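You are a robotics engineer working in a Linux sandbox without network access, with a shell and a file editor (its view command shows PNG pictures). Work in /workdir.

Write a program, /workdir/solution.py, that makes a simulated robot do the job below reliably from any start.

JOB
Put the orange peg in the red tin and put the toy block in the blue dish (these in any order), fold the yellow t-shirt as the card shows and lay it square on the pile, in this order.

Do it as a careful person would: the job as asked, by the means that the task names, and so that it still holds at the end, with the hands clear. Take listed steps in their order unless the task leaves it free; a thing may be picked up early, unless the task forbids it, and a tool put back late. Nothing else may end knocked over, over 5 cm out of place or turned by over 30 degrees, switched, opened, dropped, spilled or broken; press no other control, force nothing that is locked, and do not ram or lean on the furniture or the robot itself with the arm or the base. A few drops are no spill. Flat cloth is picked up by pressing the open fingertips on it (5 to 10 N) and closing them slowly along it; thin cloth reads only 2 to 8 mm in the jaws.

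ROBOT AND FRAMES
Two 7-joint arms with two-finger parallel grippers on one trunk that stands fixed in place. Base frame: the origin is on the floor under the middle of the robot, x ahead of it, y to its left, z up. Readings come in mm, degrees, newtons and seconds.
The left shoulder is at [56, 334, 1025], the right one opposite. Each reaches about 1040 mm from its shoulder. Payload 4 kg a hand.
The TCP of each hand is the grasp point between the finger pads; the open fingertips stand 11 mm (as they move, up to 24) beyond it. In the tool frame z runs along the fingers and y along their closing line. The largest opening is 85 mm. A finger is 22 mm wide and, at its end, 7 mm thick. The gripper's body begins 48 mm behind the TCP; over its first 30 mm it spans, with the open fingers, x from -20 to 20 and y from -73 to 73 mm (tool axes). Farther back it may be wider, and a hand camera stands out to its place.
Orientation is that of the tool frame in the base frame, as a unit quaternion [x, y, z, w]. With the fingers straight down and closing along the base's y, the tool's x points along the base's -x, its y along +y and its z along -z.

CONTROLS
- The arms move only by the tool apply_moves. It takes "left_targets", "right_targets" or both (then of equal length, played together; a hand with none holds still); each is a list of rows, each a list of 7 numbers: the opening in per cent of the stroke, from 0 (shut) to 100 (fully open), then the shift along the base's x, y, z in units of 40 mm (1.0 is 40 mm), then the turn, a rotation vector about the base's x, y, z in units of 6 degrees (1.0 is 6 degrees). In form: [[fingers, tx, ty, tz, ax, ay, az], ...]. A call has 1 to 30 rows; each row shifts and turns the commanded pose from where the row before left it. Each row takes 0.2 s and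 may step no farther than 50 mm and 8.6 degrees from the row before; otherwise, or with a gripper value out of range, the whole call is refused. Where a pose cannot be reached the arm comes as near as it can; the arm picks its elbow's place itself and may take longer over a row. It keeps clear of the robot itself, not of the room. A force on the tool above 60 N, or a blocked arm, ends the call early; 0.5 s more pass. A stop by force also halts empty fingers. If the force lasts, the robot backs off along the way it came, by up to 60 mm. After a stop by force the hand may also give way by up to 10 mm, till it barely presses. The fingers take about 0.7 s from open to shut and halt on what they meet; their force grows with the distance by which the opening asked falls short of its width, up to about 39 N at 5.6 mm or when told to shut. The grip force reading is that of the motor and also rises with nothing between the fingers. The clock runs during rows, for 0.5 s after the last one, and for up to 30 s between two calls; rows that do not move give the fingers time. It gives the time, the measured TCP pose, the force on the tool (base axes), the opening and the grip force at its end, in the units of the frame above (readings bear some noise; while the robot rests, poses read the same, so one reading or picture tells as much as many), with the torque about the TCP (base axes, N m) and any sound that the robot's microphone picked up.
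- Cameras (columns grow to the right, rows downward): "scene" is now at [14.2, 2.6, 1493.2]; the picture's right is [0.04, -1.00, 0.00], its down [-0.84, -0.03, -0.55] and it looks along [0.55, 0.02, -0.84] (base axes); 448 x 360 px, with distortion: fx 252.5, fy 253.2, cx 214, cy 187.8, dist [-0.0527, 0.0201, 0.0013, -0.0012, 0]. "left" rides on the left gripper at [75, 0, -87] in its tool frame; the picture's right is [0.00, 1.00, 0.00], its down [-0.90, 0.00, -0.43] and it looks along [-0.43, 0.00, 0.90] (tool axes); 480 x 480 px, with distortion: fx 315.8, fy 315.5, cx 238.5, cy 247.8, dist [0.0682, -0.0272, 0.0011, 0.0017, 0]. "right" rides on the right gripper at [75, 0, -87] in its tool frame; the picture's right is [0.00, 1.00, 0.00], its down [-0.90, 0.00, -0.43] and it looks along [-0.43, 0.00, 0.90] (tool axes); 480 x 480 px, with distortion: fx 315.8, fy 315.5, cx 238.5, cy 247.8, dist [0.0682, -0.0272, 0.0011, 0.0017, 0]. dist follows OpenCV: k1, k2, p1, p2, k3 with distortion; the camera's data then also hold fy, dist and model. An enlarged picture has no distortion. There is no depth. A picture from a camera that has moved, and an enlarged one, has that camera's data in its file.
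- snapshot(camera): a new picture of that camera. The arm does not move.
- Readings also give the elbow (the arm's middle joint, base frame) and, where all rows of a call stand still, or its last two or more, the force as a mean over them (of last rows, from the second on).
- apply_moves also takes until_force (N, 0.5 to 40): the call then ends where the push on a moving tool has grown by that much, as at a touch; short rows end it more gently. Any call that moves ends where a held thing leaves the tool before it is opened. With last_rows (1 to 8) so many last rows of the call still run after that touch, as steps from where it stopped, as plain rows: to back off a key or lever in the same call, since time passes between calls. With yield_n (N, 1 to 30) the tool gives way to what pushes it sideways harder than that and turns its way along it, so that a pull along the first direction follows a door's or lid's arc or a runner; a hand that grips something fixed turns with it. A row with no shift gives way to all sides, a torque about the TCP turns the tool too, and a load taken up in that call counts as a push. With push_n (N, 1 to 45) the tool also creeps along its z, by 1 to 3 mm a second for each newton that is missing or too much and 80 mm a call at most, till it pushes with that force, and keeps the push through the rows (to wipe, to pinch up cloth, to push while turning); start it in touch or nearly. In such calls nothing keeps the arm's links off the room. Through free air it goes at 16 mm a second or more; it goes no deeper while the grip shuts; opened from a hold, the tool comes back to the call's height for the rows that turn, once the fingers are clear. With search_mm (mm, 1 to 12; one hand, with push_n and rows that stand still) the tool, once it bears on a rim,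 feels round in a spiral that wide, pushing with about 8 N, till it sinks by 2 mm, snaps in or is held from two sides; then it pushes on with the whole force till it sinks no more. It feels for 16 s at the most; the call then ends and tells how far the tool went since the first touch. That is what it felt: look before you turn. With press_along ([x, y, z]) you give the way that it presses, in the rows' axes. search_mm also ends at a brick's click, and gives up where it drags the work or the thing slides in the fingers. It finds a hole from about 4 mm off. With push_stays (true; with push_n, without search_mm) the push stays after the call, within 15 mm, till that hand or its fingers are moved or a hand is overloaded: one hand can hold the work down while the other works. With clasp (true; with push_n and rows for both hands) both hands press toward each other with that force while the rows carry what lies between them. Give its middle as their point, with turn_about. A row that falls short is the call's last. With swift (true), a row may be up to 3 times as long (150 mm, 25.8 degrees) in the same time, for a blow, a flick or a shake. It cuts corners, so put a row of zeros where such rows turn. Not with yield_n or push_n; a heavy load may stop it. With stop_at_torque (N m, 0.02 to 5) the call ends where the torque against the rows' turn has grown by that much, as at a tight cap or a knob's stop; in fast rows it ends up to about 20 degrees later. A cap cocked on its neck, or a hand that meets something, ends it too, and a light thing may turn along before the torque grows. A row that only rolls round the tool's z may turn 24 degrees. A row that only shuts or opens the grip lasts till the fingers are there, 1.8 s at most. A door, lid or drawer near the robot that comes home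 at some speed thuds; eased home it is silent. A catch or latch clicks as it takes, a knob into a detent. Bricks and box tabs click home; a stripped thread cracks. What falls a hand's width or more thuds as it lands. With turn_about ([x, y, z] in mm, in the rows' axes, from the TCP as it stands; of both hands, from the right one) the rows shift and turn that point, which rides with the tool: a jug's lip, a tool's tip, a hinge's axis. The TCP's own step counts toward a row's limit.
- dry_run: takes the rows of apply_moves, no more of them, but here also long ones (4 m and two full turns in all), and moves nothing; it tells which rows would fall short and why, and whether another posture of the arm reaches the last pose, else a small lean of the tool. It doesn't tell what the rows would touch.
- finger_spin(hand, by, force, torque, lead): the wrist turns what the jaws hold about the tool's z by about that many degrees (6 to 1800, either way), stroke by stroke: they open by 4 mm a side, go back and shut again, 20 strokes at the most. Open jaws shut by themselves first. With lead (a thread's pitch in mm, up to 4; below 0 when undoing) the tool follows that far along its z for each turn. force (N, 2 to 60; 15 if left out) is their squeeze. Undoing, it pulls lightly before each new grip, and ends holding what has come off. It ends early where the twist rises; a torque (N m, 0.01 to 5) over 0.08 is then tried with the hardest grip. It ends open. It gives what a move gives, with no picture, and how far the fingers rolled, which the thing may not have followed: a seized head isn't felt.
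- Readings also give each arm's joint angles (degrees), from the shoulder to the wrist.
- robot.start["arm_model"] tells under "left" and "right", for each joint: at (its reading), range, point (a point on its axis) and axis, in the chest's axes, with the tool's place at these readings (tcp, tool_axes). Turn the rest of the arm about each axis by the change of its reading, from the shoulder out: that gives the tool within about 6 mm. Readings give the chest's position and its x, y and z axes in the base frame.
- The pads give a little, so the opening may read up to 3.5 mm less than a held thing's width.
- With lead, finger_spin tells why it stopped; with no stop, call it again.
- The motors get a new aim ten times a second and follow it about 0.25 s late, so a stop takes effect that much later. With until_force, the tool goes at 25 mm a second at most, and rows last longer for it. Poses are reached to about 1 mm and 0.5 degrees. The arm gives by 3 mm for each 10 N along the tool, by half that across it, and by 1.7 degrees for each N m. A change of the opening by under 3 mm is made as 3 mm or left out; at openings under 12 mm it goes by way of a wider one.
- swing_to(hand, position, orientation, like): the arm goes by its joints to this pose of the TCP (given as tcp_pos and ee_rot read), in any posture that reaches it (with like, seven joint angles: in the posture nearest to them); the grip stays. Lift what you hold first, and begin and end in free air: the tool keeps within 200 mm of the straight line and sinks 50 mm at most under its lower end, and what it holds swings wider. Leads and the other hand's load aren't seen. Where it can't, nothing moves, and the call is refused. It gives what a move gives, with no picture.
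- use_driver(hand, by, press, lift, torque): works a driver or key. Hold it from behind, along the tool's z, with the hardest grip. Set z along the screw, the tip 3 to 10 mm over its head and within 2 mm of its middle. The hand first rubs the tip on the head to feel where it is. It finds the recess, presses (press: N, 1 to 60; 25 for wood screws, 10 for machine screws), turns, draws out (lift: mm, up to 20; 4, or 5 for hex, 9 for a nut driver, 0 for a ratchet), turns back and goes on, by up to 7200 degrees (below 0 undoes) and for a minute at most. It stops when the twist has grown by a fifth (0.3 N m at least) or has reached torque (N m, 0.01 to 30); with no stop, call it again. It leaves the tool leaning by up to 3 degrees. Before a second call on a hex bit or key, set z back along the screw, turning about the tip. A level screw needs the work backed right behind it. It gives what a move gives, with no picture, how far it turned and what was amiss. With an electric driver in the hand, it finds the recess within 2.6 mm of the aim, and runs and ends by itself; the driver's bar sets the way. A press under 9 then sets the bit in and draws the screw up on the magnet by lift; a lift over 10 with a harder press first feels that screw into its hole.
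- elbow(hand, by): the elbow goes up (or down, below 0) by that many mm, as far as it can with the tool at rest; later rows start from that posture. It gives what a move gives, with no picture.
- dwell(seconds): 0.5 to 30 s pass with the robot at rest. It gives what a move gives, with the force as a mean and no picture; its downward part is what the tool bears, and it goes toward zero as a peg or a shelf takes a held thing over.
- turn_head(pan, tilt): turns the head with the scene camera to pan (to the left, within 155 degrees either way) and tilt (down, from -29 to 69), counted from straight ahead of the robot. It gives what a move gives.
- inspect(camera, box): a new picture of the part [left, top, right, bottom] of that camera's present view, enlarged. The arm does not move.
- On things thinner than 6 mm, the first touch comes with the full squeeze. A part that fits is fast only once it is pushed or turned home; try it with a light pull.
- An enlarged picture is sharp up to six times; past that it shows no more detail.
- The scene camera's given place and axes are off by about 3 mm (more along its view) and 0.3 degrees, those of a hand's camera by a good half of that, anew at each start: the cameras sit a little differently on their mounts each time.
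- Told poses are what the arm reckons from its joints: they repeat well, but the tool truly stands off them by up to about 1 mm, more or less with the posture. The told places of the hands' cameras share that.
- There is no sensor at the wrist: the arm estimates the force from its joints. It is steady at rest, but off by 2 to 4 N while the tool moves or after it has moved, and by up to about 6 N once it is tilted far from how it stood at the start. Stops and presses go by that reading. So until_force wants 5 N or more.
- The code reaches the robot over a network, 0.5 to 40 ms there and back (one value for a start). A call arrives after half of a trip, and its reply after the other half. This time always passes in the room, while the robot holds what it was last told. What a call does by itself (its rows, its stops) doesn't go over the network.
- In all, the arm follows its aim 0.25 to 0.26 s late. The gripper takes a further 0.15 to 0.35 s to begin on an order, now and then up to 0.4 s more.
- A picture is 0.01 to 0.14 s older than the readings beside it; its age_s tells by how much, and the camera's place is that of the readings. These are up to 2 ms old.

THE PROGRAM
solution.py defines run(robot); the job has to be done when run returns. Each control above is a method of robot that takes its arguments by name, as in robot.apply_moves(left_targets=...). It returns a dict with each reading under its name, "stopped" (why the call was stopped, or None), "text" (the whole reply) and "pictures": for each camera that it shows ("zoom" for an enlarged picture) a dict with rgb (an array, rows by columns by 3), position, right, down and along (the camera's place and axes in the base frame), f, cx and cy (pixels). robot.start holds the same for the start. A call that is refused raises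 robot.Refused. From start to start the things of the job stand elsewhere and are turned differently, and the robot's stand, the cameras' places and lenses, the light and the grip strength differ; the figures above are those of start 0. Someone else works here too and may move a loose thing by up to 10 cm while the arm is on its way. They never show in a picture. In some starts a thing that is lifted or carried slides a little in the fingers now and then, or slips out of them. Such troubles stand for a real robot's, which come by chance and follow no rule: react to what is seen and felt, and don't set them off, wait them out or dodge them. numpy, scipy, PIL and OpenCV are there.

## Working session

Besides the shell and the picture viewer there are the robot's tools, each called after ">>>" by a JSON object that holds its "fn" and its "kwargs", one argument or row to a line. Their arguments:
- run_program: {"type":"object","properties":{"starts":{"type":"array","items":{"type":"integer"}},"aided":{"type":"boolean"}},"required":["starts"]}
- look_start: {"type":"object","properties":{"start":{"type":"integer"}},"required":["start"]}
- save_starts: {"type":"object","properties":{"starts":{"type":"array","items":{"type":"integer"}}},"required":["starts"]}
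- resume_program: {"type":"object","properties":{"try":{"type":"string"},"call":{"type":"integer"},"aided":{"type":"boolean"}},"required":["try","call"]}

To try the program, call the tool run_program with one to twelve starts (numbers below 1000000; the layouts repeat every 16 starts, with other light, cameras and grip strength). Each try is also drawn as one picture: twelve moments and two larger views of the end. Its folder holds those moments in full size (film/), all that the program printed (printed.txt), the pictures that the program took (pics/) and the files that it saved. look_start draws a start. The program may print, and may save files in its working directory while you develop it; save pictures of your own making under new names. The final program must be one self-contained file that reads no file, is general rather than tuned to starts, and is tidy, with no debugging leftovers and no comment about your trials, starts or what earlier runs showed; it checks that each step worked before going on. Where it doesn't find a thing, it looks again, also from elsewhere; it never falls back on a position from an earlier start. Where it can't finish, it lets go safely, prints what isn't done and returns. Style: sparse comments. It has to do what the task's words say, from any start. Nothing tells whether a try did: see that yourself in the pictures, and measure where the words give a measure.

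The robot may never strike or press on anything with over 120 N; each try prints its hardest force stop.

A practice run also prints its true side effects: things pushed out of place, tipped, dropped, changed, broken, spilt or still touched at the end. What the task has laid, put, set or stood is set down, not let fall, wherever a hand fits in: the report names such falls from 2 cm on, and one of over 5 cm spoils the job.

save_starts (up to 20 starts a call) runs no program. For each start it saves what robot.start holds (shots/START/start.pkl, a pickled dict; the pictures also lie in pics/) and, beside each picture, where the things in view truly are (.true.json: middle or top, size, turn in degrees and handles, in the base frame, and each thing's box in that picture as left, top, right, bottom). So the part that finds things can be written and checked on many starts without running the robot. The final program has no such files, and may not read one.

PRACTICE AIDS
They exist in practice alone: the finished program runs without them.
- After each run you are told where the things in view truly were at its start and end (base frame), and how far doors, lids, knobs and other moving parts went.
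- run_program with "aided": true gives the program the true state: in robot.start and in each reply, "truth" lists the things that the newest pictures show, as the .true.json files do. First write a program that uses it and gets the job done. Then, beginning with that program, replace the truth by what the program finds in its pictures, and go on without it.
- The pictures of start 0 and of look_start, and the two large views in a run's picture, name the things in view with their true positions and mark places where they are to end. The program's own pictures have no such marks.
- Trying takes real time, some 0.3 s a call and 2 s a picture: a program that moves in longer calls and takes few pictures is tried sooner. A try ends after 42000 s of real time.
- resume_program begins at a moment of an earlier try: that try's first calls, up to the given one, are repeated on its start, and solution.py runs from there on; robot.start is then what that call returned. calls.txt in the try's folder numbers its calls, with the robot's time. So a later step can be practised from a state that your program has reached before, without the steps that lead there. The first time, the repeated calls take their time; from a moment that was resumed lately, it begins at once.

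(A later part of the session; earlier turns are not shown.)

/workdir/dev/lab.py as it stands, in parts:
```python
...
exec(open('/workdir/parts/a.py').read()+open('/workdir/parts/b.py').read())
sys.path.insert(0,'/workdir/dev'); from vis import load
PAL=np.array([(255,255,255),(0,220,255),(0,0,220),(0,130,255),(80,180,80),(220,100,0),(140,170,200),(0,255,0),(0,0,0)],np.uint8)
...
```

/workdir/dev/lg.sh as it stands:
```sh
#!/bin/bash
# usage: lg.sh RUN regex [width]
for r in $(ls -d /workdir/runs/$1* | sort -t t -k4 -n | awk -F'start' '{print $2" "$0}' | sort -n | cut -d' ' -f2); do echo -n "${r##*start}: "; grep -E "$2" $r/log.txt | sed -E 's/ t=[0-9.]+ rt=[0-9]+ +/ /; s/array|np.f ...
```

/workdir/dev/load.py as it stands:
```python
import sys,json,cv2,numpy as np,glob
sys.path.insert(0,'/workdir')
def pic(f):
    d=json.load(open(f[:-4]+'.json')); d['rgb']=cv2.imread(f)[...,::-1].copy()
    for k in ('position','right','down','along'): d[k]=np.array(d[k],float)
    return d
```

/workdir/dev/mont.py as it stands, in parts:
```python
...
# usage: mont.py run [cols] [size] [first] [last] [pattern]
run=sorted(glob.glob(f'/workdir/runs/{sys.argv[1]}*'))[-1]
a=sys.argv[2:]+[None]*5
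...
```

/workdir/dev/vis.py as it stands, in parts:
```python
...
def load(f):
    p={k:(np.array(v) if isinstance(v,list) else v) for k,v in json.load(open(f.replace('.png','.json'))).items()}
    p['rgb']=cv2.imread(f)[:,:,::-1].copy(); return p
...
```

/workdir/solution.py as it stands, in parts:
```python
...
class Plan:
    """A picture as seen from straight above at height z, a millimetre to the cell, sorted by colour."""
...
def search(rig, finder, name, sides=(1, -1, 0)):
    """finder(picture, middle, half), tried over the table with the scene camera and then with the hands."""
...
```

>>> {"fn": "run_program", "kwargs": {
  "starts": [0,1,2,4,5,6,7,9,10,11,13,14]
}}

```text
start 0: the program ran to its end; ended at 300 s after 186 calls; force stops 0; side effects: none; picture: runs/019_start0/film.png
truly, at the start (base frame, mm): orange peg middle [529.0, 347.0, 748.0], turned -12.0 degrees; red tin top [655.0, 435.0, 744.0], turned -90.0 degrees; toy block middle [752.0, -197.0, 756.0], turned -147.0 degrees; blue dish top [695.0, -320.0, 744.0], turned -90.0 degrees; yellow t-shirt middle [640.0, 113.0, 742.0], its own corners (two of the hem, then the upper outer ends) [[443.0, 274.0, 742.0], [427.0, -27.0, 742.0], [729.0, -122.0, 743.0], [753.0, 337.0, 743.0]], the middle of its top edge [820.0, 103.0, 742.0], 100% lying open; red tin middle [655.0, 435.0, 760.0], turned -90.0 degrees; folded green t-shirt middle [531.0, -280.0, 791.0], turned -90.0 degrees; folded cream t-shirt middle [532.0, -275.0, 770.0], turned -89.0 degrees; folded blue t-shirt middle [527.0, -281.0, 750.0], turned -91.0 degrees
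truly, at the end (base frame, mm): orange peg middle [655.0, 433.0, 752.0], turned 13.0 degrees; red tin top [655.0, 435.0, 744.0], turned -90.0 degrees; toy block middle [705.0, -320.0, 760.0], turned -179.0 degrees; blue dish top [695.0, -320.0, 744.0], turned -90.0 degrees; yellow t-shirt middle [510.0, -297.0, 816.0], its own corners (two of the hem, then the upper outer ends) [[562.0, -185.0, 784.0], [610.0, -385.0, 803.0], [510.0, -246.0, 811.0], [505.0, -339.0, 817.0]], the middle of its top edge [603.0, -299.0, 808.0], 31% lying open; red tin middle [655.0, 435.0, 760.0], turned -90.0 degrees; folded green t-shirt middle [531.0, -280.0, 791.0], turned -90.0 degrees; folded cream t-shirt middle [532.0, -275.0, 770.0], turned -89.0 degrees; folded blue t-shirt middle [527.0, -281.0, 750.0], turned -91.0 degrees; blue dish middle [695.0, -320.0, 750.0], turned -90.0 degrees

start 1: the program ran to its end; ended at 279 s after 173 calls; force stops 0; side effects: none; picture: runs/019_start1/film.png
truly, at the start (base frame, mm): orange peg middle [466.0, 226.0, 748.0], turned 7.0 degrees; red tin top [501.0, 402.0, 744.0], turned -116.0 degrees; toy block middle [700.0, -307.0, 756.0], turned -131.0 degrees; blue dish top [695.0, -420.0, 744.0], turned -90.0 degrees; yellow t-shirt middle [625.0, -10.0, 742.0], its own corners (two of the hem, then the upper outer ends) [[420.0, 141.0, 742.0], [420.0, -161.0, 743.0], [726.0, -240.0, 743.0], [726.0, 220.0, 743.0]], the middle of its top edge [805.0, -10.0, 742.0], 100% lying open; folded green t-shirt middle [531.0, -380.0, 791.0], turned -90.0 degrees; folded cream t-shirt middle [532.0, -375.0, 770.0], turned -89.0 degrees; folded blue t-shirt middle [527.0, -381.0, 750.0], turned -91.0 degrees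; red tin middle [501.0, 402.0, 760.0], turned -116.0 degrees; blue dish middle [695.0, -420.0, 750.0], turned -90.0 degrees
truly, at the end (base frame, mm): orange peg middle [501.0, 403.0, 752.0], turned 8.0 degrees; red tin top [501.0, 402.0, 744.0], turned -116.0 degrees; toy block middle [700.0, -419.0, 760.0], turned 172.0 degrees; blue dish top [695.0, -420.0, 744.0], turned -90.0 degrees; yellow t-shirt middle [529.0, -400.0, 815.0], its own corners (two of the hem, then the upper outer ends) [[615.0, -288.0, 812.0], [640.0, -440.0, 816.0], [515.0, -318.0, 827.0], [545.0, -442.0, 813.0]], the middle of its top edge [620.0, -393.0, 817.0], 29% lying open; folded green t-shirt middle [531.0, -380.0, 791.0], turned -90.0 degrees; red tin middle [501.0, 402.0, 760.0], turned -116.0 degrees; folded cream t-shirt middle [532.0, -375.0, 770.0], turned -89.0 degrees; folded blue t-shirt middle [527.0, -381.0, 750.0], turned -91.0 degrees; blue dish middle [695.0, -420.0, 750.0], turned -90.0 degrees

start 2: the program ran to its end; ended at 280 s after 173 calls; force stops 0; side effects: none; picture: runs/019_start2/film.png
truly, at the start (base frame, mm): orange peg middle [471.0, 389.0, 748.0], turned 29.0 degrees; red tin top [655.0, 385.0, 744.0], turned -90.0 degrees; toy block middle [770.0, -219.0, 756.0], turned -109.0 degrees; blue dish top [695.0, -370.0, 744.0], turned -90.0 degrees; yellow t-shirt middle [641.0, 57.0, 742.0], its own corners (two of the hem, then the upper outer ends) [[442.0, 216.0, 742.0], [430.0, -85.0, 742.0], [732.0, -177.0, 743.0], [751.0, 283.0, 743.0]], the middle of its top edge [821.0, 50.0, 742.0], 100% lying open; red tin middle [655.0, 385.0, 760.0], turned -90.0 degrees; folded green t-shirt middle [531.0, -330.0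, 791.0], turned -90.0 degrees; folded cream t-shirt middle [532.0, -325.0, 770.0], turned -89.0 degrees; folded blue t-shirt middle [527.0, -331.0, 750.0], turned -91.0 degrees; blue dish middle [695.0, -370.0, 750.0], turned -90.0 degrees
truly, at the end (base frame, mm): orange peg middle [658.0, 385.0, 752.0], turned 8.0 degrees; red tin top [655.0, 385.0, 744.0], turned -90.0 degrees; toy block middle [699.0, -371.0, 760.0], turned -93.0 degrees; blue dish top [695.0, -370.0, 744.0], turned -90.0 degrees; yellow t-shirt middle [536.0, -337.0, 813.0], its own corners (two of the hem, then the upper outer ends) [[626.0, -285.0, 813.0], [626.0, -397.0, 808.0], [545.0, -278.0, 813.0], [543.0, -394.0, 815.0]], the middle of its top edge [626.0, -342.0, 807.0], 28% lying open; folded green t-shirt middle [531.0, -330.0, 791.0], turned -90.0 degrees; folded cream t-shirt middle [532.0, -325.0, 770.0], turned -89.0 degrees; folded blue t-shirt middle [527.0, -331.0, 750.0], turned -91.0 degrees; red tin middle [655.0, 385.0, 760.0], turned -90.0 degrees; blue dish middle [695.0, -370.0, 750.0], turned -90.0 degrees

start 4: the program ran to its end; ended at 274 s after 173 calls; force stops 1, the hardest at 60 N; side effects: none; picture: runs/019_start4/film.png
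truly, at the start (base frame, mm): orange peg middle [518.0, 287.0, 748.0], turned 12.0 degrees; red tin top [655.0, 385.0, 744.0], turned -90.0 degrees; toy block middle [693.0, -256.0, 756.0], turned 173.0 degrees; blue dish top [695.0, -370.0, 744.0], turned -90.0 degrees; yellow t-shirt middle [616.0, 59.0, 742.0], its own corners (two of the hem, then the upper outer ends) [[406.0, 203.0, 742.0], [416.0, -98.0, 742.0], [725.0, -167.0, 743.0], [709.0, 293.0, 743.0]], the middle of its top edge [796.0, 65.0, 742.0], 100% lying open; folded green t-shirt middle [531.0, -330.0, 791.0], turned -90.0 degrees; red tin middle [655.0, 385.0, 760.0], turned -90.0 degrees; folded cream t-shirt middle [532.0, -325.0, 770.0], turned -89.0 degrees; folded blue t-shirt middle [527.0, -331.0, 750.0], turned -91.0 degrees
truly, at the end (base frame, mm): orange peg middle [658.0, 381.0, 752.0], turned 8.0 degrees; red tin top [655.0, 385.0, 744.0], turned -90.0 degrees; toy block middle [701.0, -373.0, 760.0], turned 87.0 degrees; blue dish top [695.0, -370.0, 744.0], turned -90.0 degrees; yellow t-shirt middle [537.0, -317.0, 823.0], its own corners (two of the hem, then the upper outer ends) [[631.0, -310.0, 816.0], [548.0, -251.0, 803.0], [565.0, -273.0, 832.0], [518.0, -275.0, 851.0]], the middle of its top edge [635.0, -316.0, 816.0], 23% lying open; folded green t-shirt middle [531.0, -330.0, 791.0], turned -90.0 degrees; folded cream t-shirt middle [532.0, -325.0, 770.0], turned -89.0 degrees; folded blue t-shirt middle [527.0, -331.0, 750.0], turned -91.0 degrees; red tin middle [655.0, 385.0, 760.0], turned -90.0 degrees; blue dish middle [695.0, -370.0, 750.0], turned -90.0 degrees

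start 5: the program ran to its end; ended at 274 s after 173 calls; force stops 1, the hardest at 61 N; side effects: none; picture: runs/019_start5/film.png
truly, at the start (base frame, mm): orange peg middle [545.0, 478.0, 748.0], turned -103.0 degrees; red tin top [655.0, 385.0, 744.0], turned -90.0 degrees; toy block middle [713.0, -223.0, 756.0], turned 2.0 degrees; blue dish top [695.0, -370.0, 744.0], turned -90.0 degrees; yellow t-shirt middle [629.0, 51.0, 742.0], its own corners (two of the hem, then the upper outer ends) [[437.0, 217.0, 742.0], [412.0, -83.0, 742.0], [711.0, -187.0, 743.0], [748.0, 272.0, 743.0]], the middle of its top edge [808.0, 36.0, 742.0], 100% lying open; folded green t-shirt middle [530.0, -330.0, 791.0], turned -90.0 degrees; folded cream t-shirt middle [532.0, -325.0, 770.0], turned -89.0 degrees; folded blue t-shirt middle [527.0, -331.0, 750.0], turned -91.0 degrees; red tin middle [655.0, 385.0, 760.0], turned -90.0 degrees; blue dish middle [695.0, -370.0, 750.0], turned -90.0 degrees
truly, at the end (base frame, mm): orange peg middle [660.0, 387.0, 752.0], turned -179.0 degrees; red tin top [655.0, 385.0, 744.0], turned -90.0 degrees; toy block middle [698.0, -369.0, 760.0], turned -3.0 degrees; blue dish top [695.0, -370.0, 744.0], turned -90.0 degrees; yellow t-shirt middle [539.0, -332.0, 813.0], its own corners (two of the hem, then the upper outer ends) [[623.0, -279.0, 812.0], [634.0, -411.0, 822.0], [529.0, -293.0, 805.0], [538.0, -371.0, 810.0]], the middle of its top edge [629.0, -326.0, 803.0], 29% lying open; folded green t-shirt middle [530.0, -330.0, 791.0], turned -90.0 degrees; folded cream t-shirt middle [532.0, -325.0, 770.0], turned -89.0 degrees; folded blue t-shirt middle [527.0, -331.0, 750.0], turned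 -91.0 degrees; red tin middle [655.0, 385.0, 760.0], turned -90.0 degrees; blue dish middle [695.0, -370.0, 750.0], turned -90.0 degrees

start 6: the program ran to its end; ended at 270 s after 173 calls; force stops 0; side effects: none; picture: runs/019_start6/film.png
truly, at the start (base frame, mm): orange peg middle [560.0, 444.0, 748.0], turned 9.0 degrees; red tin top [655.0, 335.0, 744.0], turned -90.0 degrees; toy block middle [776.0, -267.0, 756.0], turned 148.0 degrees; blue dish top [695.0, -420.0, 744.0], turned -90.0 degrees; yellow t-shirt middle [625.0, -10.0, 742.0], its own corners (two of the hem, then the upper outer ends) [[420.0, 141.0, 742.0], [420.0, -161.0, 743.0], [726.0, -240.0, 743.0], [726.0, 220.0, 743.0]], the middle of its top edge [805.0, -10.0, 742.0], 100% lying open; folded green t-shirt middle [530.0, -380.0, 791.0], turned -90.0 degrees; folded cream t-shirt middle [532.0, -375.0, 770.0], turned -89.0 degrees; folded blue t-shirt middle [527.0, -381.0, 750.0], turned -91.0 degrees; red tin middle [655.0, 335.0, 760.0], turned -90.0 degrees; blue dish middle [695.0, -420.0, 750.0], turned -90.0 degrees
truly, at the end (base frame, mm): orange peg middle [656.0, 333.0, 752.0], turned 4.0 degrees; red tin top [655.0, 335.0, 744.0], turned -90.0 degrees; toy block middle [702.0, -421.0, 760.0], turned 172.0 degrees; blue dish top [695.0, -420.0, 744.0], turned -90.0 degrees; yellow t-shirt middle [521.0, -393.0, 816.0], its own corners (two of the hem, then the upper outer ends) [[624.0, -326.0, 816.0], [615.0, -412.0, 815.0], [511.0, -365.0, 806.0], [511.0, -428.0, 824.0]], the middle of its top edge [599.0, -389.0, 819.0], 30% lying open; folded green t-shirt middle [530.0, -380.0, 791.0], turned -90.0 degrees; folded cream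 t-shirt middle [532.0, -375.0, 770.0], turned -89.0 degrees; folded blue t-shirt middle [527.0, -381.0, 750.0], turned -91.0 degrees; blue dish middle [695.0, -420.0, 750.0], turned -90.0 degrees; red tin middle [655.0, 335.0, 760.0], turned -90.0 degrees

start 7: the program ran to its end; ended at 32 s after 20 calls; force stops 0; side effects: kt clip0 on the floor; picture: runs/019_start7/film.png
truly, at the start (base frame, mm): orange peg middle [493.0, 303.0, 748.0], turned -118.0 degrees; red tin top [614.0, 363.0, 744.0], turned 75.0 degrees; toy block middle [586.0, -161.0, 756.0], turned 158.0 degrees; blue dish top [695.0, -370.0, 744.0], turned -90.0 degrees; yellow t-shirt middle [625.0, 40.0, 742.0], its own corners (two of the hem, then the upper outer ends) [[420.0, 191.0, 742.0], [420.0, -111.0, 743.0], [726.0, -190.0, 743.0], [726.0, 270.0, 743.0]], the middle of its top edge [805.0, 40.0, 742.0], 100% lying open; folded green t-shirt middle [530.0, -330.0, 791.0], turned -90.0 degrees; folded cream t-shirt middle [532.0, -325.0, 770.0], turned -89.0 degrees; folded blue t-shirt middle [527.0, -331.0, 750.0], turned -91.0 degrees; red tin middle [614.0, 363.0, 760.0], turned 75.0 degrees; blue dish middle [695.0, -370.0, 750.0], turned -90.0 degrees
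truly, at the end (base frame, mm): orange peg middle [254.0, 369.0, 385.0], turned -58.0 degrees; red tin top [614.0, 363.0, 744.0], turned 75.0 degrees; toy block middle [586.0, -161.0, 756.0], turned 158.0 degrees; blue dish top [695.0, -370.0, 744.0], turned -90.0 degrees; yellow t-shirt middle [625.0, 40.0, 742.0], its own corners (two of the hem, then the upper outer ends) [[420.0, 191.0, 742.0], [420.0, -111.0, 743.0], [726.0, -190.0, 743.0], [726.0, 270.0, 743.0]], the middle of its top edge [805.0, 40.0, 742.0], 100% lying open; red tin middle [614.0, 363.0, 760.0], turned 75.0 degrees; folded green t-shirt middle [530.0, -330.0, 791.0], turned -90.0 degrees; folded cream t-shirt middle [532.0, -325.0, 770.0], turned -89.0 degrees; folded blue t-shirt middle [527.0, -331.0, 750.0], turned -91.0 degrees; blue dish middle [695.0, -370.0, 750.0], turned -90.0 degrees
an arm could not make its move

start 9: the program ran to its end; ended at 284 s after 173 calls; force stops 0; side effects: none; picture: runs/019_start9/film.png
truly, at the start (base frame, mm): orange peg middle [451.0, 206.0, 748.0], turned -103.0 degrees; red tin top [655.0, 285.0, 744.0], turned -90.0 degrees; toy block middle [728.0, -354.0, 756.0], turned 131.0 degrees; blue dish top [695.0, -470.0, 744.0], turned -90.0 degrees; yellow t-shirt middle [626.0, -39.0, 742.0], its own corners (two of the hem, then the upper outer ends) [[418.0, 107.0, 742.0], [424.0, -194.0, 742.0], [732.0, -267.0, 743.0], [722.0, 193.0, 743.0]], the middle of its top edge [806.0, -35.0, 742.0], 100% lying open; red tin middle [655.0, 285.0, 760.0], turned -90.0 degrees; folded green t-shirt middle [530.0, -430.0, 791.0], turned -90.0 degrees; folded cream t-shirt middle [532.0, -425.0, 770.0], turned -89.0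 degrees; folded blue t-shirt middle [527.0, -431.0, 750.0], turned -91.0 degrees
truly, at the end (base frame, mm): orange peg middle [659.0, 286.0, 752.0], turned 176.0 degrees; red tin top [655.0, 285.0, 744.0], turned -90.0 degrees; toy block middle [699.0, -470.0, 760.0], turned 78.0 degrees; blue dish top [695.0, -470.0, 744.0], turned -90.0 degrees; yellow t-shirt middle [535.0, -423.0, 815.0], its own corners (two of the hem, then the upper outer ends) [[638.0, -350.0, 799.0], [564.0, -485.0, 807.0], [543.0, -386.0, 822.0], [543.0, -453.0, 822.0]], the middle of its top edge [613.0, -408.0, 805.0], 30% lying open; folded green t-shirt middle [530.0, -430.0, 791.0], turned -90.0 degrees; folded cream t-shirt middle [532.0, -425.0, 770.0], turned -89.0 degrees; folded blue t-shirt middle [527.0, -431.0, 750.0], turned -91.0 degrees; blue dish middle [695.0, -470.0, 750.0], turned -90.0 degrees; red tin middle [655.0, 285.0, 760.0], turned -90.0 degrees

start 10: the program ran to its end; ended at 273 s after 173 calls; force stops 0; side effects: none; picture: runs/019_start10/film.png
truly, at the start (base frame, mm): orange peg middle [478.0, 402.0, 748.0], turned 177.0 degrees; red tin top [655.0, 285.0, 744.0], turned -90.0 degrees; toy block middle [766.0, -326.0, 756.0], turned 104.0 degrees; blue dish top [695.0, -470.0, 744.0], turned -90.0 degrees; yellow t-shirt middle [639.0, -38.0, 742.0], its own corners (two of the hem, then the upper outer ends) [[437.0, 116.0, 742.0], [431.0, -185.0, 742.0], [735.0, -270.0, 743.0], [744.0, 190.0, 743.0]], the middle of its top edge [819.0, -42.0, 742.0], 100% lying open; folded green t-shirt middle [530.0, -430.0, 791.0], turned -90.0 degrees; folded cream t-shirt middle [532.0, -425.0, 770.0], turned -89.0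 degrees; folded blue t-shirt middle [527.0, -431.0, 750.0], turned -91.0 degrees; blue dish middle [695.0, -470.0, 750.0], turned -90.0 degrees; red tin middle [655.0, 285.0, 760.0], turned -90.0 degrees
truly, at the end (base frame, mm): orange peg middle [659.0, 285.0, 752.0], turned 171.0 degrees; red tin top [655.0, 285.0, 744.0], turned -90.0 degrees; toy block middle [699.0, -470.0, 760.0], turned 78.0 degrees; blue dish top [695.0, -470.0, 744.0], turned -90.0 degrees; yellow t-shirt middle [525.0, -431.0, 813.0], its own corners (two of the hem, then the upper outer ends) [[613.0, -380.0, 810.0], [616.0, -507.0, 819.0], [517.0, -361.0, 817.0], [528.0, -464.0, 809.0]], the middle of its top edge [612.0, -433.0, 807.0], 30% lying open; folded green t-shirt middle [530.0, -430.0, 791.0], turned -90.0 degrees; folded cream t-shirt middle [532.0, -425.0, 770.0], turned -89.0 degrees; folded blue t-shirt middle [527.0, -431.0, 750.0], turned -91.0 degrees; blue dish middle [695.0, -470.0, 750.0], turned -90.0 degrees; red tin middle [655.0, 285.0, 760.0], turned -90.0 degrees

start 11: the program ran to its end; ended at 280 s after 173 calls; force stops 0; side effects: none; picture: runs/019_start11/film.png
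truly, at the start (base frame, mm): orange peg middle [473.0, 322.0, 748.0], turned -24.0 degrees; red tin top [655.0, 385.0, 744.0], turned -90.0 degrees; toy block middle [561.0, -155.0, 756.0], turned -71.0 degrees; blue dish top [770.0, -289.0, 744.0], turned 100.0 degrees; yellow t-shirt middle [625.0, 40.0, 742.0], its own corners (two of the hem, then the upper outer ends) [[420.0, 191.0, 742.0], [420.0, -111.0, 743.0], [726.0, -190.0, 743.0], [726.0, 270.0, 743.0]], the middle of its top edge [805.0, 40.0, 742.0], 100% lying open; folded green t-shirt middle [531.0, -330.0, 791.0], turned -90.0 degrees; folded cream t-shirt middle [532.0, -325.0, 770.0], turned -89.0 degrees; folded blue t-shirt middle [527.0, -331.0, 750.0], turned -91.0 degrees; blue dish middle [770.0, -289.0, 750.0], turned 100.0 degrees; red tin middle [655.0, 385.0, 760.0], turned -90.0 degrees
truly, at the end (base frame, mm): orange peg middle [656.0, 384.0, 752.0], turned 2.0 degrees; red tin top [655.0, 385.0, 744.0], turned -90.0 degrees; toy block middle [772.0, -291.0, 760.0], turned -87.0 degrees; blue dish top [770.0, -289.0, 744.0], turned 100.0 degrees; yellow t-shirt middle [520.0, -335.0, 816.0], its own corners (two of the hem, then the upper outer ends) [[609.0, -301.0, 810.0], [601.0, -370.0, 809.0], [524.0, -299.0, 814.0], [516.0, -375.0, 813.0]], the middle of its top edge [603.0, -330.0, 807.0], 28% lying open; folded green t-shirt middle [531.0, -330.0, 791.0], turned -90.0 degrees; folded cream t-shirt middle [532.0, -325.0, 770.0], turned -89.0 degrees; folded blue t-shirt middle [527.0, -331.0, 750.0], turned -91.0 degrees; red tin middle [655.0, 385.0, 760.0], turned -90.0 degrees

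start 13: the program ran to its end; ended at 306 s after 186 calls; force stops 0; side effects: none; picture: runs/019_start13/film.png
truly, at the start (base frame, mm): orange peg middle [599.0, 328.0, 748.0], turned 24.0 degrees; red tin top [568.0, 482.0, 744.0], turned -106.0 degrees; toy block middle [725.0, -205.0, 756.0], turned 108.0 degrees; blue dish top [695.0, -320.0, 744.0], turned -90.0 degrees; yellow t-shirt middle [625.0, 90.0, 742.0], its own corners (two of the hem, then the upper outer ends) [[420.0, 241.0, 742.0], [420.0, -61.0, 743.0], [726.0, -140.0, 743.0], [726.0, 320.0, 743.0]], the middle of its top edge [805.0, 90.0, 742.0], 100% lying open; red tin middle [568.0, 482.0, 760.0], turned -106.0 degrees; folded green t-shirt middle [531.0, -280.0, 791.0], turned -90.0 degrees; folded cream t-shirt middle [532.0, -275.0, 770.0], turned -89.0 degrees; folded blue t-shirt middle [527.0, -281.0, 750.0], turned -91.0 degrees; blue dish middle [695.0, -320.0, 750.0], turned -90.0 degrees
truly, at the end (base frame, mm): orange peg middle [570.0, 480.0, 752.0], turned 18.0 degrees; red tin top [568.0, 482.0, 744.0], turned -106.0 degrees; toy block middle [705.0, -319.0, 760.0], turned -179.0 degrees; blue dish top [695.0, -320.0, 744.0], turned -90.0 degrees; yellow t-shirt middle [519.0, -284.0, 818.0], its own corners (two of the hem, then the upper outer ends) [[607.0, -200.0, 814.0], [595.0, -328.0, 808.0], [515.0, -218.0, 826.0], [542.0, -326.0, 819.0]], the middle of its top edge [603.0, -274.0, 812.0], 26% lying open; red tin middle [568.0, 482.0, 760.0], turned -106.0 degrees; folded green t-shirt middle [531.0, -280.0, 791.0], turned -90.0 degrees; folded cream t-shirt middle [532.0, -275.0, 770.0], turned -89.0 degrees; folded blue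 t-shirt middle [527.0, -281.0, 750.0], turned -91.0 degrees; blue dish middle [695.0, -320.0, 750.0], turned -90.0 degrees

start 14: the program ran to its end; ended at 274 s after 173 calls; force stops 0; side effects: none; picture: runs/019_start14/film.png
truly, at the start (base frame, mm): orange peg middle [550.0, 394.0, 748.0], turned -68.0 degrees; red tin top [655.0, 435.0, 744.0], turned -90.0 degrees; toy block middle [727.0, -188.0, 756.0], turned 77.0 degrees; blue dish top [695.0, -320.0, 744.0], turned -90.0 degrees; yellow t-shirt middle [622.0, 119.0, 742.0], its own corners (two of the hem, then the upper outer ends) [[415.0, 267.0, 742.0], [419.0, -34.0, 742.0], [726.0, -110.0, 743.0], [720.0, 350.0, 743.0]], the middle of its top edge [802.0, 121.0, 742.0], 100% lying open; folded green t-shirt middle [530.0, -280.0, 791.0], turned -90.0 degrees; folded cream t-shirt middle [532.0, -275.0, 770.0], turned -89.0 degrees; folded blue t-shirt middle [527.0, -281.0, 750.0], turned -91.0 degrees; blue dish middle [695.0, -320.0, 750.0], turned -90.0 degrees; red tin middle [655.0, 435.0, 760.0], turned -90.0 degrees
truly, at the end (base frame, mm): orange peg middle [653.0, 432.0, 752.0], turned 8.0 degrees; red tin top [655.0, 435.0, 744.0], turned -90.0 degrees; toy block middle [699.0, -321.0, 760.0], turned 91.0 degrees; blue dish top [695.0, -320.0, 744.0], turned -90.0 degrees; yellow t-shirt middle [529.0, -287.0, 813.0], its own corners (two of the hem, then the upper outer ends) [[608.0, -244.0, 809.0], [631.0, -338.0, 809.0], [514.0, -238.0, 806.0], [520.0, -338.0, 812.0]], the middle of its top edge [614.0, -277.0, 807.0], 30% lying open; red tin middle [655.0, 435.0, 760.0], turned -90.0 degrees; folded green t-shirt middle [530.0, -280.0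, 791.0], turned -90.0 degrees; folded cream t-shirt middle [532.0, -275.0, 770.0], turned -89.0 degrees; folded blue t-shirt middle [527.0, -281.0, 750.0], turned -91.0 degrees; blue dish middle [695.0, -320.0, 750.0], turned -90.0 degrees
```

```bash
cd /workdir && python3 dev/grid.py 019 right -4,-1 6 260 0.05,0,0.95,0.7; dev/lg.sh 019 'bundle|end|!!.*(force on the tool (was|rose|exc)|above|left the|60)' 420 ; cat runs/019_start7/log.txt | cut -c1-300; grep -h '^!!' runs/019_start[45]/log.txt | cut -c1-330
```

```text
0: bundle 519.22, 87.35, 748. , 1. , 0.04, 0. , 202.23, 228.21 | r 531, -14, 918 F0 w13.3;end 525.3 , -288.04, 814.09, 0.99, 0.11, 0. , 178.35, 230.16 | r 528, -372, 918 F1 w14.8;
1: bundle 510.55, 11.74, 748. , 1. , -0.04, 0. , 197.27, 196.89 | r 526, -90, 918 F1 w14.0;end 539.68, -393.48, 811.05, 0.99, 0.16, 0. , 191.95, 199.79 | r 529, -469, 919 F1 w14.8;
2: !! q-4, 55, 2, 70, -2, 54, 2 STOP stopped in row 12 left hand: the force on the tool changed by as much as was asked; the commanded | l 660, 384, 750 F2 w18.7;bundle 493.5, 28.5, 748. , 1., 0., 0., 212.99, 192.99 | r 522, -63, 918 F1 w12.2;end 545.13, -339.9 , 814.67, 1. , -0.02, 0. , 183.18, 189.55 | r 528, -424, 918 F1 w17.3;
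4: !! q-6, 60, -5, 58, 5, 61, -2 STOP stopped in row 12 right hand: the force on the tool changed by as much as was asked; the commanded | r 699, -374, 753 F2 w31.9;bundle 486.42, 16.62, 748. , 0.99, 0.13, 0. , 211.15, 172.93 | r 520, -57, 918 F0 w12.7;!! q-24, 61, -48, 133, -9, -14, 114, -18, 60, -47, 123, -53, 0, 166 STOP stopped in row 7 right hand: the force on the tool passed its limit at 60 N the readings are from
5: !! q-5, 54, 0, 70, 0, 53, 1 STOP stopped in row 13 left hand: the force on the tool changed by as much as was asked; the commanded | l 660, 386, 750 F1 w18.8;bundle 493.78, 26.46, 748. , 1. , 0.06, 0. , 219.32, 201.16 | r 519, -62, 918 F-1 w13.9;end 548. , -333. , 812.23, 1., 0., 0., 188.0, 200.0 | r 528, -420, 918 F-1 w15.7;
6: bundle 525., 4., 748., 1., 0., 0., 194.0, 194.0 | r 529, -90, 918 F0 w13.4;end 537. , -391.5 , 813.13, 1., 0., 0., 196.0, 193.0 | r 527, -471, 918 F2 w14.7;
7: !! heard: thud q16, 22, 18, 111, -5, 32, -24 STOP stopped in row 8 left hand: the held thing left the tool; the commanded pose is now the measured o | l 533, 336, 877 F1 w0.0;
9: bundle 523.25, -32.45, 748. , 1. , 0.06, 0. , 214.14, 199.29 | r 519, -114, 918 F-1 w12.2;end 545.25, -431.79, 815.21, 1. , -0.04, 0. , 187.83, 210.89 | r 528, -521, 917 F-2 w16.1;
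10: bundle 514.85, -15.22, 748. , 1. , 0.05, 0. , 200.14, 201.61 | r 527, -115, 917 F0 w14.0;end 535.5 , -435.5 , 813.83, 1., 0., 0., 185.0, 205.0 | r 529, -524, 917 F1 w14.8;
11: !! q-7, 55, -3, 70, 4, 53, -2 STOP stopped in row 13 left hand: the force on the tool changed by as much as was asked; the commanded | l 660, 385, 749 F-2 w18.0;bundle 519.24, 30.66, 748. , 1. , 0.07, 0. , 205.76, 197.63 | r 525, -63, 918 F-2 w13.2;end 536. , -328. , 816.97, 1., 0., 0., 188.0, 198.0 | r 529, -423, 918 F-1 w15.6;
13: bundle 521.4 , 80.15, 748. , 1. , 0.04, 0. , 200.57, 187.62 | r 531, -19, 917 F2 w14.0;end 527.35, -285.83, 810.62, 1. , 0.07, 0. , 180.11, 201.77 | r 530, -370, 917 F2 w14.0;
14: bundle 518.09, 69.82, 748. , 1. , 0.05, 0. , 203.75, 193.78 | r 532, -21, 918 F0 w14.1;end 538.85, -285.65, 810.19, 1. , 0.09, 0. , 190.26, 203.20 | r 529, -371, 917 F3 w15.6;
picked t=30.5 rt=29  | l [495, 300, 842] F[1, 0, 0] w18.5
!! heard: thud q[[16, 22, 18, 111, -5, 32, -24]] t=32.4 rt=31 STOP stopped in row 8 (left hand): the held thing left the tool; the commanded pose is now the measured o | l [533, 336, 877] F[0, -1, 1] w0.0
TROUBLE an arm could not make its move t=32.4 rt=31 STOP stopped in row 8 (left hand): the held thing left the tool; the commanded pose is now the measured o | l [533, 336, 877] F[0, -1, 1] w0.0
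!!  q[[-5, 55, 0, 70, 0, 54, 0]] t=38.1 rt=38 STOP stopped in row 12 (left hand): the force on the tool changed by as much as was asked; the commanded  | l [659, 380, 750] F[1, 1, 1] w19.2
!!  q[[-6, 60, -5, 58, 5, 61, -2]] t=72.0 rt=73 STOP stopped in row 12 (right hand): the force on the tool changed by as much as was asked; the commanded | r [699, -374, 753] F[0, 0, 2] w31.9
!!  q[[-24, 61, -48, 133, -9, -14, 114], [-18, 60, -47, 123, -53, 0, 166]] t=246.2 rt=1087 STOP stopped in row 7 (right hand): the force on the tool passed its limit at 60 N (the readings are from | l [401, 69, 746] F[-6, 2, 9] w18.0 | r [399, -29, 747] F[-4, -2, 10] w20.4
!!  q[[-5, 54, 0, 70, 0, 53, 1]] t=39.3 rt=38 STOP stopped in row 13 (left hand): the force on the tool changed by as much as was asked; the commanded  | l [660, 386, 750] F[0, 0, 1] w18.8
!!  q[[-4, 59, -3, 59, 3, 61, -1]] t=71.2 rt=72 STOP stopped in row 12 (right hand): the force on the tool changed by as much as was asked; the commanded | r [697, -369, 753] F[-1, 0, 0] w31.9
!!  q[[-22, 57, -45, 122, -17, 0, 120], [-10, 54, -38, 120, -56, 9, 158]] t=247.9 rt=1070 STOP stopped in row 7 (right hand): the force on the tool passed its limit at 61 N (the readings are from | l [451, 71, 752] F[-2, -1, 3] w6.1 | r [402, -20, 747] F[-8, -6, 7] w24.4
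```

View /tmp/a.png

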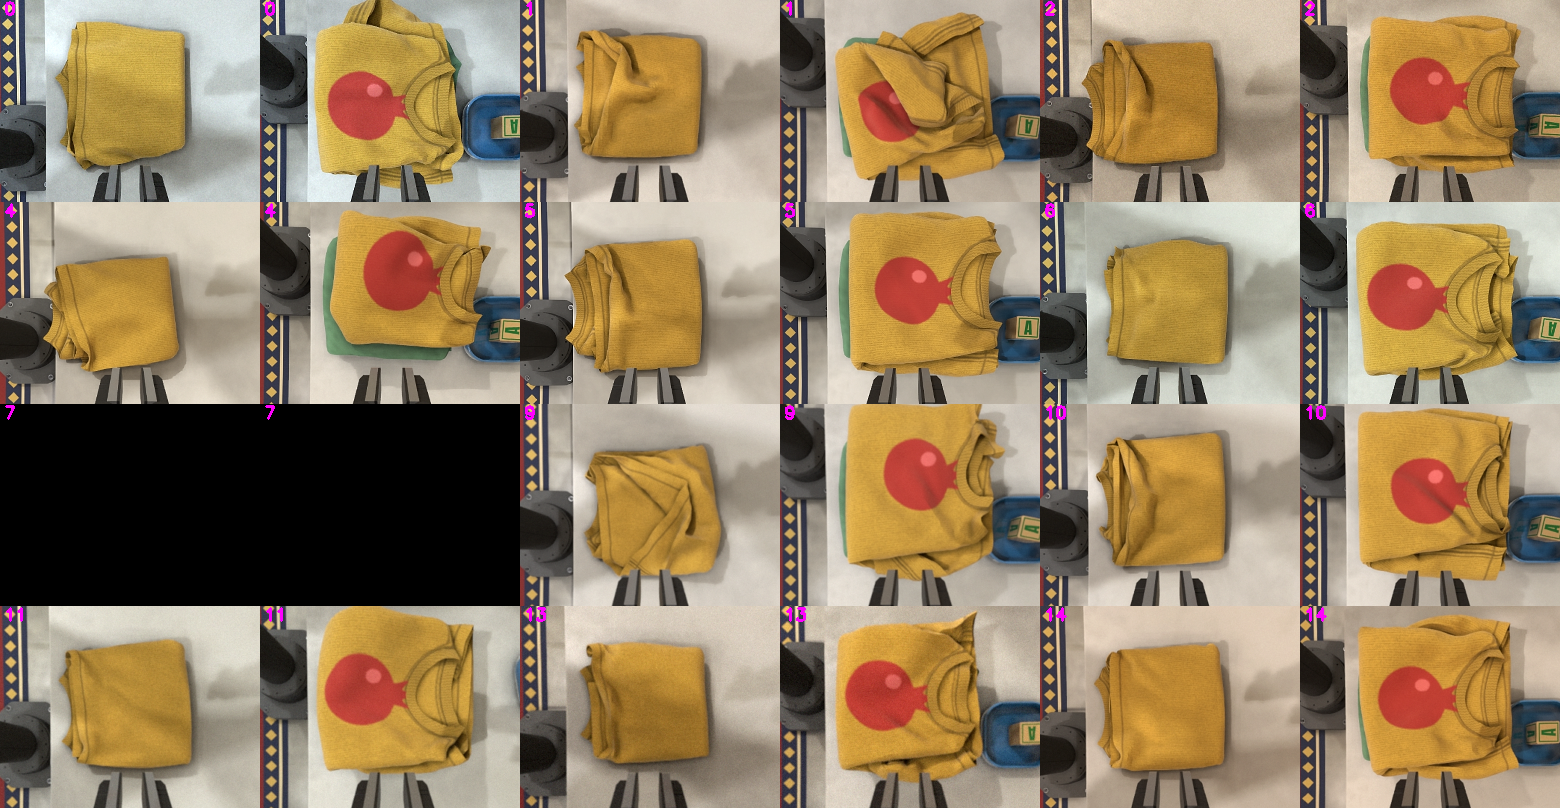

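```bash
cd /workdir && cat > dev/stage.py <<'E'
import sys,re,os; sys.path.insert(0,'/workdir/dev')
from load import *
import solution as S
# usage: stage.py RUN  -> flipped shirt (scene) and strip (hand) in plan view
ims=[]
for r in sorted(glob.glob(f'/workdir/runs/{sys.argv[1]}*'),key=lambda r:int(r.split('start')[-1])):
    L=open(r+'/log.txt').read()
    m=re.search(r'strip Box\(middle=array\(\[([^\]]*)\]',L)
    if not m: continue
    y=float(m.group(1).split(',')[1]); fs=sorted(glob.glob(r+'/pics/*.png'))
    lefts=[i for i,f in enumerate(fs) if f.endswith('left.png')]
    zs=[i for i,f in enumerate(fs) if 'zoom' in f]
    P={f:json.load(open(f[:-4]+'.json')) for f in fs}
    above=[f for f in fs if f.endswith('right.png') and P[f]['along'][2]<-0.99 and P[f]['right'][0]>0.9]
    strip=above[0]; k=fs.index(strip)
    zz=[i for i in zs if i<k and i>20 and i-1 in zs and fs[i-2].endswith('left.png')]
    row=[]
    for f,hw in ((fs[zz[0]],250),(strip,135)):
        pl=S.Plan(pic(f),np.array([580,y,0.]),250,744)
        im=pl.rgb[30:470,250-hw:250+hw,::-1][::-1,::-1].copy(); row.append(cv2.convertScaleAbs(im,alpha=225/np.percentile(im[...,2],97)))
    im=cv2.resize(np.hstack(row),None,fx=0.66,fy=0.66,interpolation=cv2.INTER_AREA); cv2.putText(im,r.split('start')[-1],(4,16),0,0.6,(255,0,255),2); ims.append(im)
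while len(ims)%3: ims.append(ims[0]*0)
cv2.imwrite('/tmp/a.png',np.vstack([np.hstack(ims[i:i+3]) for i in range(0,len(ims),3)]))
E
python3 dev/stage.py 019; dev/lg.sh 019 '^side|^strip|slant|collar|over|MISS' 420 x
```

```text
0: side 141 228 ;side 116 227 ;side 110 90 ;side 139 233 ;side 125 232 ;side 111 232 ;side 110 73 ;strip 580.44, 90.61, 746. , 1. , 0.01, 0. , 390.47, 232.84 ;slant 12 draw 52.31 0.57 0. ;collar 433.01, 437.31 was 438.47 ;over 31.93 ;
1: side 143 235 ;side 109 233 ;side 95 88 ;side 149 232 ;side 101 227 ;side 86 79 ;strip 567.57, 10.69, 746. , 1. , -0.06, 0. , 395.96, 196.19 ;slant 8 draw 57.04 -3.23 0. ;collar 426.35, 427.29 was 425.20 ;over 23.19 ;
2: side 147 232 ;side 88 222 ;side 87 80 ;side 145 233 ;side 100 227 ;side 83 82 ;strip 570.15, 31.42, 746. , 1. , -0.01, 0. , 397.25, 181.45 ;slant 8 draw 50.21 -0.45 0. ;collar 409.36, 413.41 was 421.43 ;over 39.76 ;
4: side 144 233 ;side 86 227 ;side 63 54 ;side 141 234 ;side 92 224 ;side 90 92 ;strip 564.77, 15.91, 746. , 0.99, 0.11, 0. , 398.48, 156.73 ;slant 8 draw 51.53 5.57 0. ;collar 400.93, 406.22 was 415.79 ;over 40.0 ;
5: side 146 228 ;side 96 219 ;side 93 86 ;side 144 232 ;side 105 221 ;side 90 88 ;strip 554.5, 20. , 746. , 1., 0., 0., 383.0, 192.0 ;slant 8 draw 70. 0. 0. ;collar 411.0, 412.0 was 433.0 ;over 40.0 ;
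6: side 147 230 ;side 81 222 ;side 82 84 ;side 144 232 ;side 92 225 ;side 87 86 ;strip 564.5, 0.5, 746. , 1., 0., 0., 391.0, 177.0 ;slant 8 draw 66. 0. 0. ;collar 434.0, 438.0 was 435.0 ;over 23.0 ;
7: 
9: side 142 222 ;side 109 221 ;side 108 90 ;side 139 229 ;side 99 228 ;side 95 92 ;strip 558., -26., 746., 1., 0., 0., 376.0, 206.0 ;slant 8 draw 70. 0. 0. ;collar 427.0, 426.0 was 440.0 ;over 40.0 ;
10: side 147 226 ;side 102 224 ;side 97 92 ;side 144 227 ;side 106 223 ;side 96 86 ;strip 565.23, -20.06, 746. , 1. , 0.01, 0. , 391.54, 199.33 ;slant 8 draw 62.98 0.78 0. ;collar 432.15, 433.19 was 432.15 ;over 24.83 ;
11: side 145 231 ;side 88 225 ;side 85 85 ;side 145 232 ;side 95 225 ;side 89 94 ;strip 566.02, 34.75, 746. , 1. , 0.04, 0. , 402.12, 188.62 ;slant 8 draw 54.7 2.25 0. ;collar 424.51, 426.96 was 420.65 ;over 19.90 ;
13: side 137 228 ;side 122 225 ;side 100 222 ;side 71 74 ;side 141 237 ;side 108 237 ;side 95 89 ;strip 577.91, 72.45, 746. , 1. , 0.01, 0. , 397.17, 170.78 ;slant 10 draw 51.5 0.33 0. ;collar 435.77, 436.88 was 431.26 ;over 20.85 ;
14: side 145 232 ;side 93 225 ;side 88 85 ;side 145 232 ;side 103 223 ;side 95 90 ;strip 571.2 , 68.98, 746. , 1. , 0.02, 0. , 390.62, 189.70 ;slant 10 draw 62.44 1.26 0. ;collar 433.32, 436.22 was 439.60 ;over 28.61 ;
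```

View /tmp/a.png

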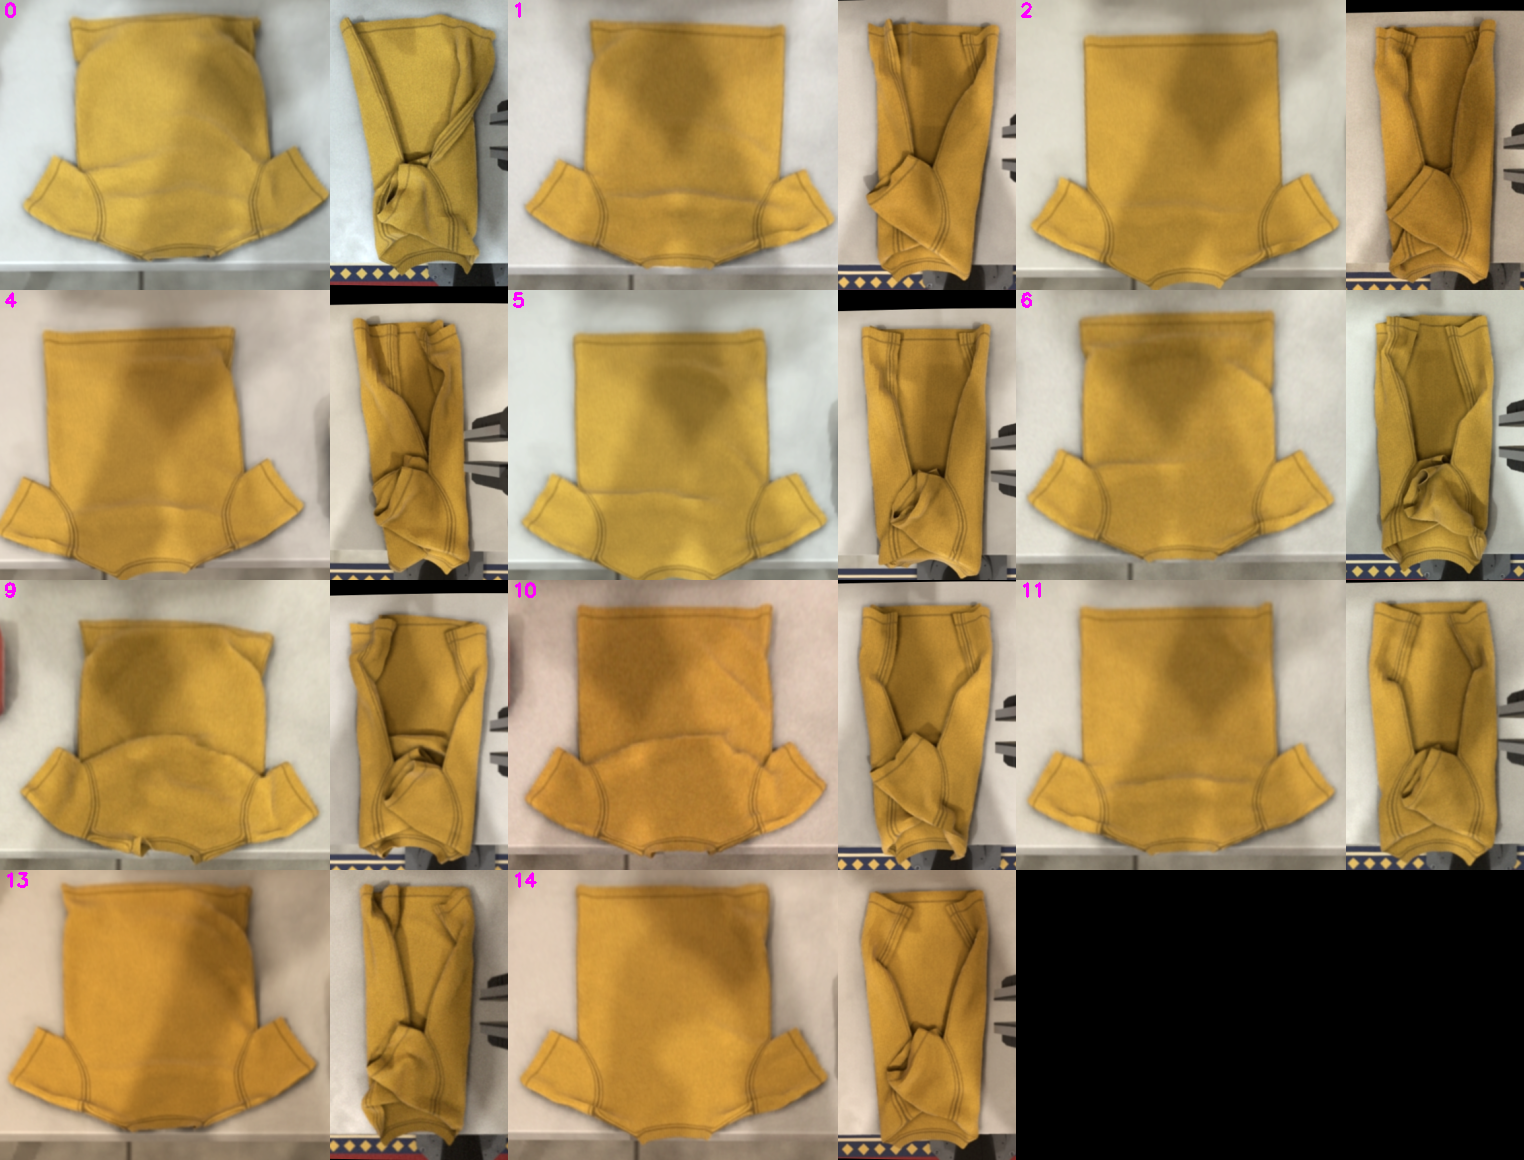

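```bash
cd /workdir && cat > dev/sides.py <<'E'
import sys,re,os; sys.path.insert(0,'/workdir/dev')
from load import *
import solution as S
rows=[]
for s in sys.argv[2:]:
    r=f'/workdir/runs/{sys.argv[1]}_start{s}'; L=open(r+'/log.txt').read()
    y=float(re.findall(r'shirt Shirt\(hem=array\(\[([^\]]*)\]',L)[-1].split(',')[1]); fs=sorted(glob.glob(r+'/pics/*.png'))
    P={f:json.load(open(f[:-4]+'.json')) for f in fs}
    above=[f for f in fs if f.endswith('right.png') and P[f]['along'][2]<-0.99 and P[f]['right'][0]>0.9]; k=fs.index(above[0]) if above else len(fs)
    zs=[i for i,f in enumerate(fs) if 'zoom' in f and i<k]
    z0=[i for i in zs if i>20 and i-1 in zs and fs[i-2].endswith('left.png')][0]
    row=[]
    for i in [i for i in zs if i>z0 and i-1 not in zs][:5]:
        pl=S.Plan(pic(fs[i]),np.array([580,y,0.]),250,744)
        im=pl.rgb[30:460,70:430,::-1][::-1,::-1].copy(); im=cv2.convertScaleAbs(im,alpha=225/np.percentile(im[...,2],97))
        for v in (90,270): im[::6,v]=(255,0,0)
        row.append(im)
    while len(row)<5: row.append(row[0]*0)
    im=cv2.resize(np.hstack(row),None,fx=0.7,fy=0.7,interpolation=cv2.INTER_AREA); cv2.putText(im,s,(4,16),0,0.6,(255,0,255),2); rows.append(im)
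cv2.imwrite('/tmp/a.png',np.vstack(rows))
E
python3 dev/sides.py 019 0 10 11 2; grep -E '^(side|offset|down|shut)' runs/019_start10/log.txt | sed -n '5,22p' | cut -c1-100
```

```text
side 147 226 t=104.4 rt=283 
offset -0.5 t=112.8 rt=289  | l [720, 115, 786] F[2, 1, 1] w34.4
down t=115.4 rt=300  | l [720, 115, 743] F[-1, 2, 6] w34.4
shut t=117.3 rt=320  | l [722, 100, 744] F[-1, 5, 7] w2.0
side 102 224 t=127.2 rt=376 
offset -8.5 t=133.4 rt=381  | l [506, 184, 784] F[0, -1, 1] w30.1
down t=136.1 rt=396  | l [502, 177, 741] F[-2, 0, 6] w30.1
shut t=138.0 rt=420  | l [497, 164, 742] F[0, 3, 8] w2.0
side 97 92 t=150.6 rt=503 
side 144 227 t=150.6 rt=503 
offset 0.5 t=157.3 rt=509  | r [719, -159, 784] F[-1, -2, 2] w34.4
down t=160.0 rt=524  | r [719, -159, 742] F[0, 1, 7] w34.4
shut t=161.9 rt=545  | r [721, -144, 743] F[1, -5, 8] w2.3
side 106 223 t=171.4 rt=606 
offset -10.5 t=177.1 rt=611  | r [516, -233, 784] F[0, -2, 2] w30.4
down t=179.8 rt=626  | r [512, -224, 742] F[-2, 0, 6] w30.4
shut t=181.7 rt=648  | r [507, -211, 742] F[1, -4, 9] w2.0
side 96 86 t=193.0 rt=744 
```

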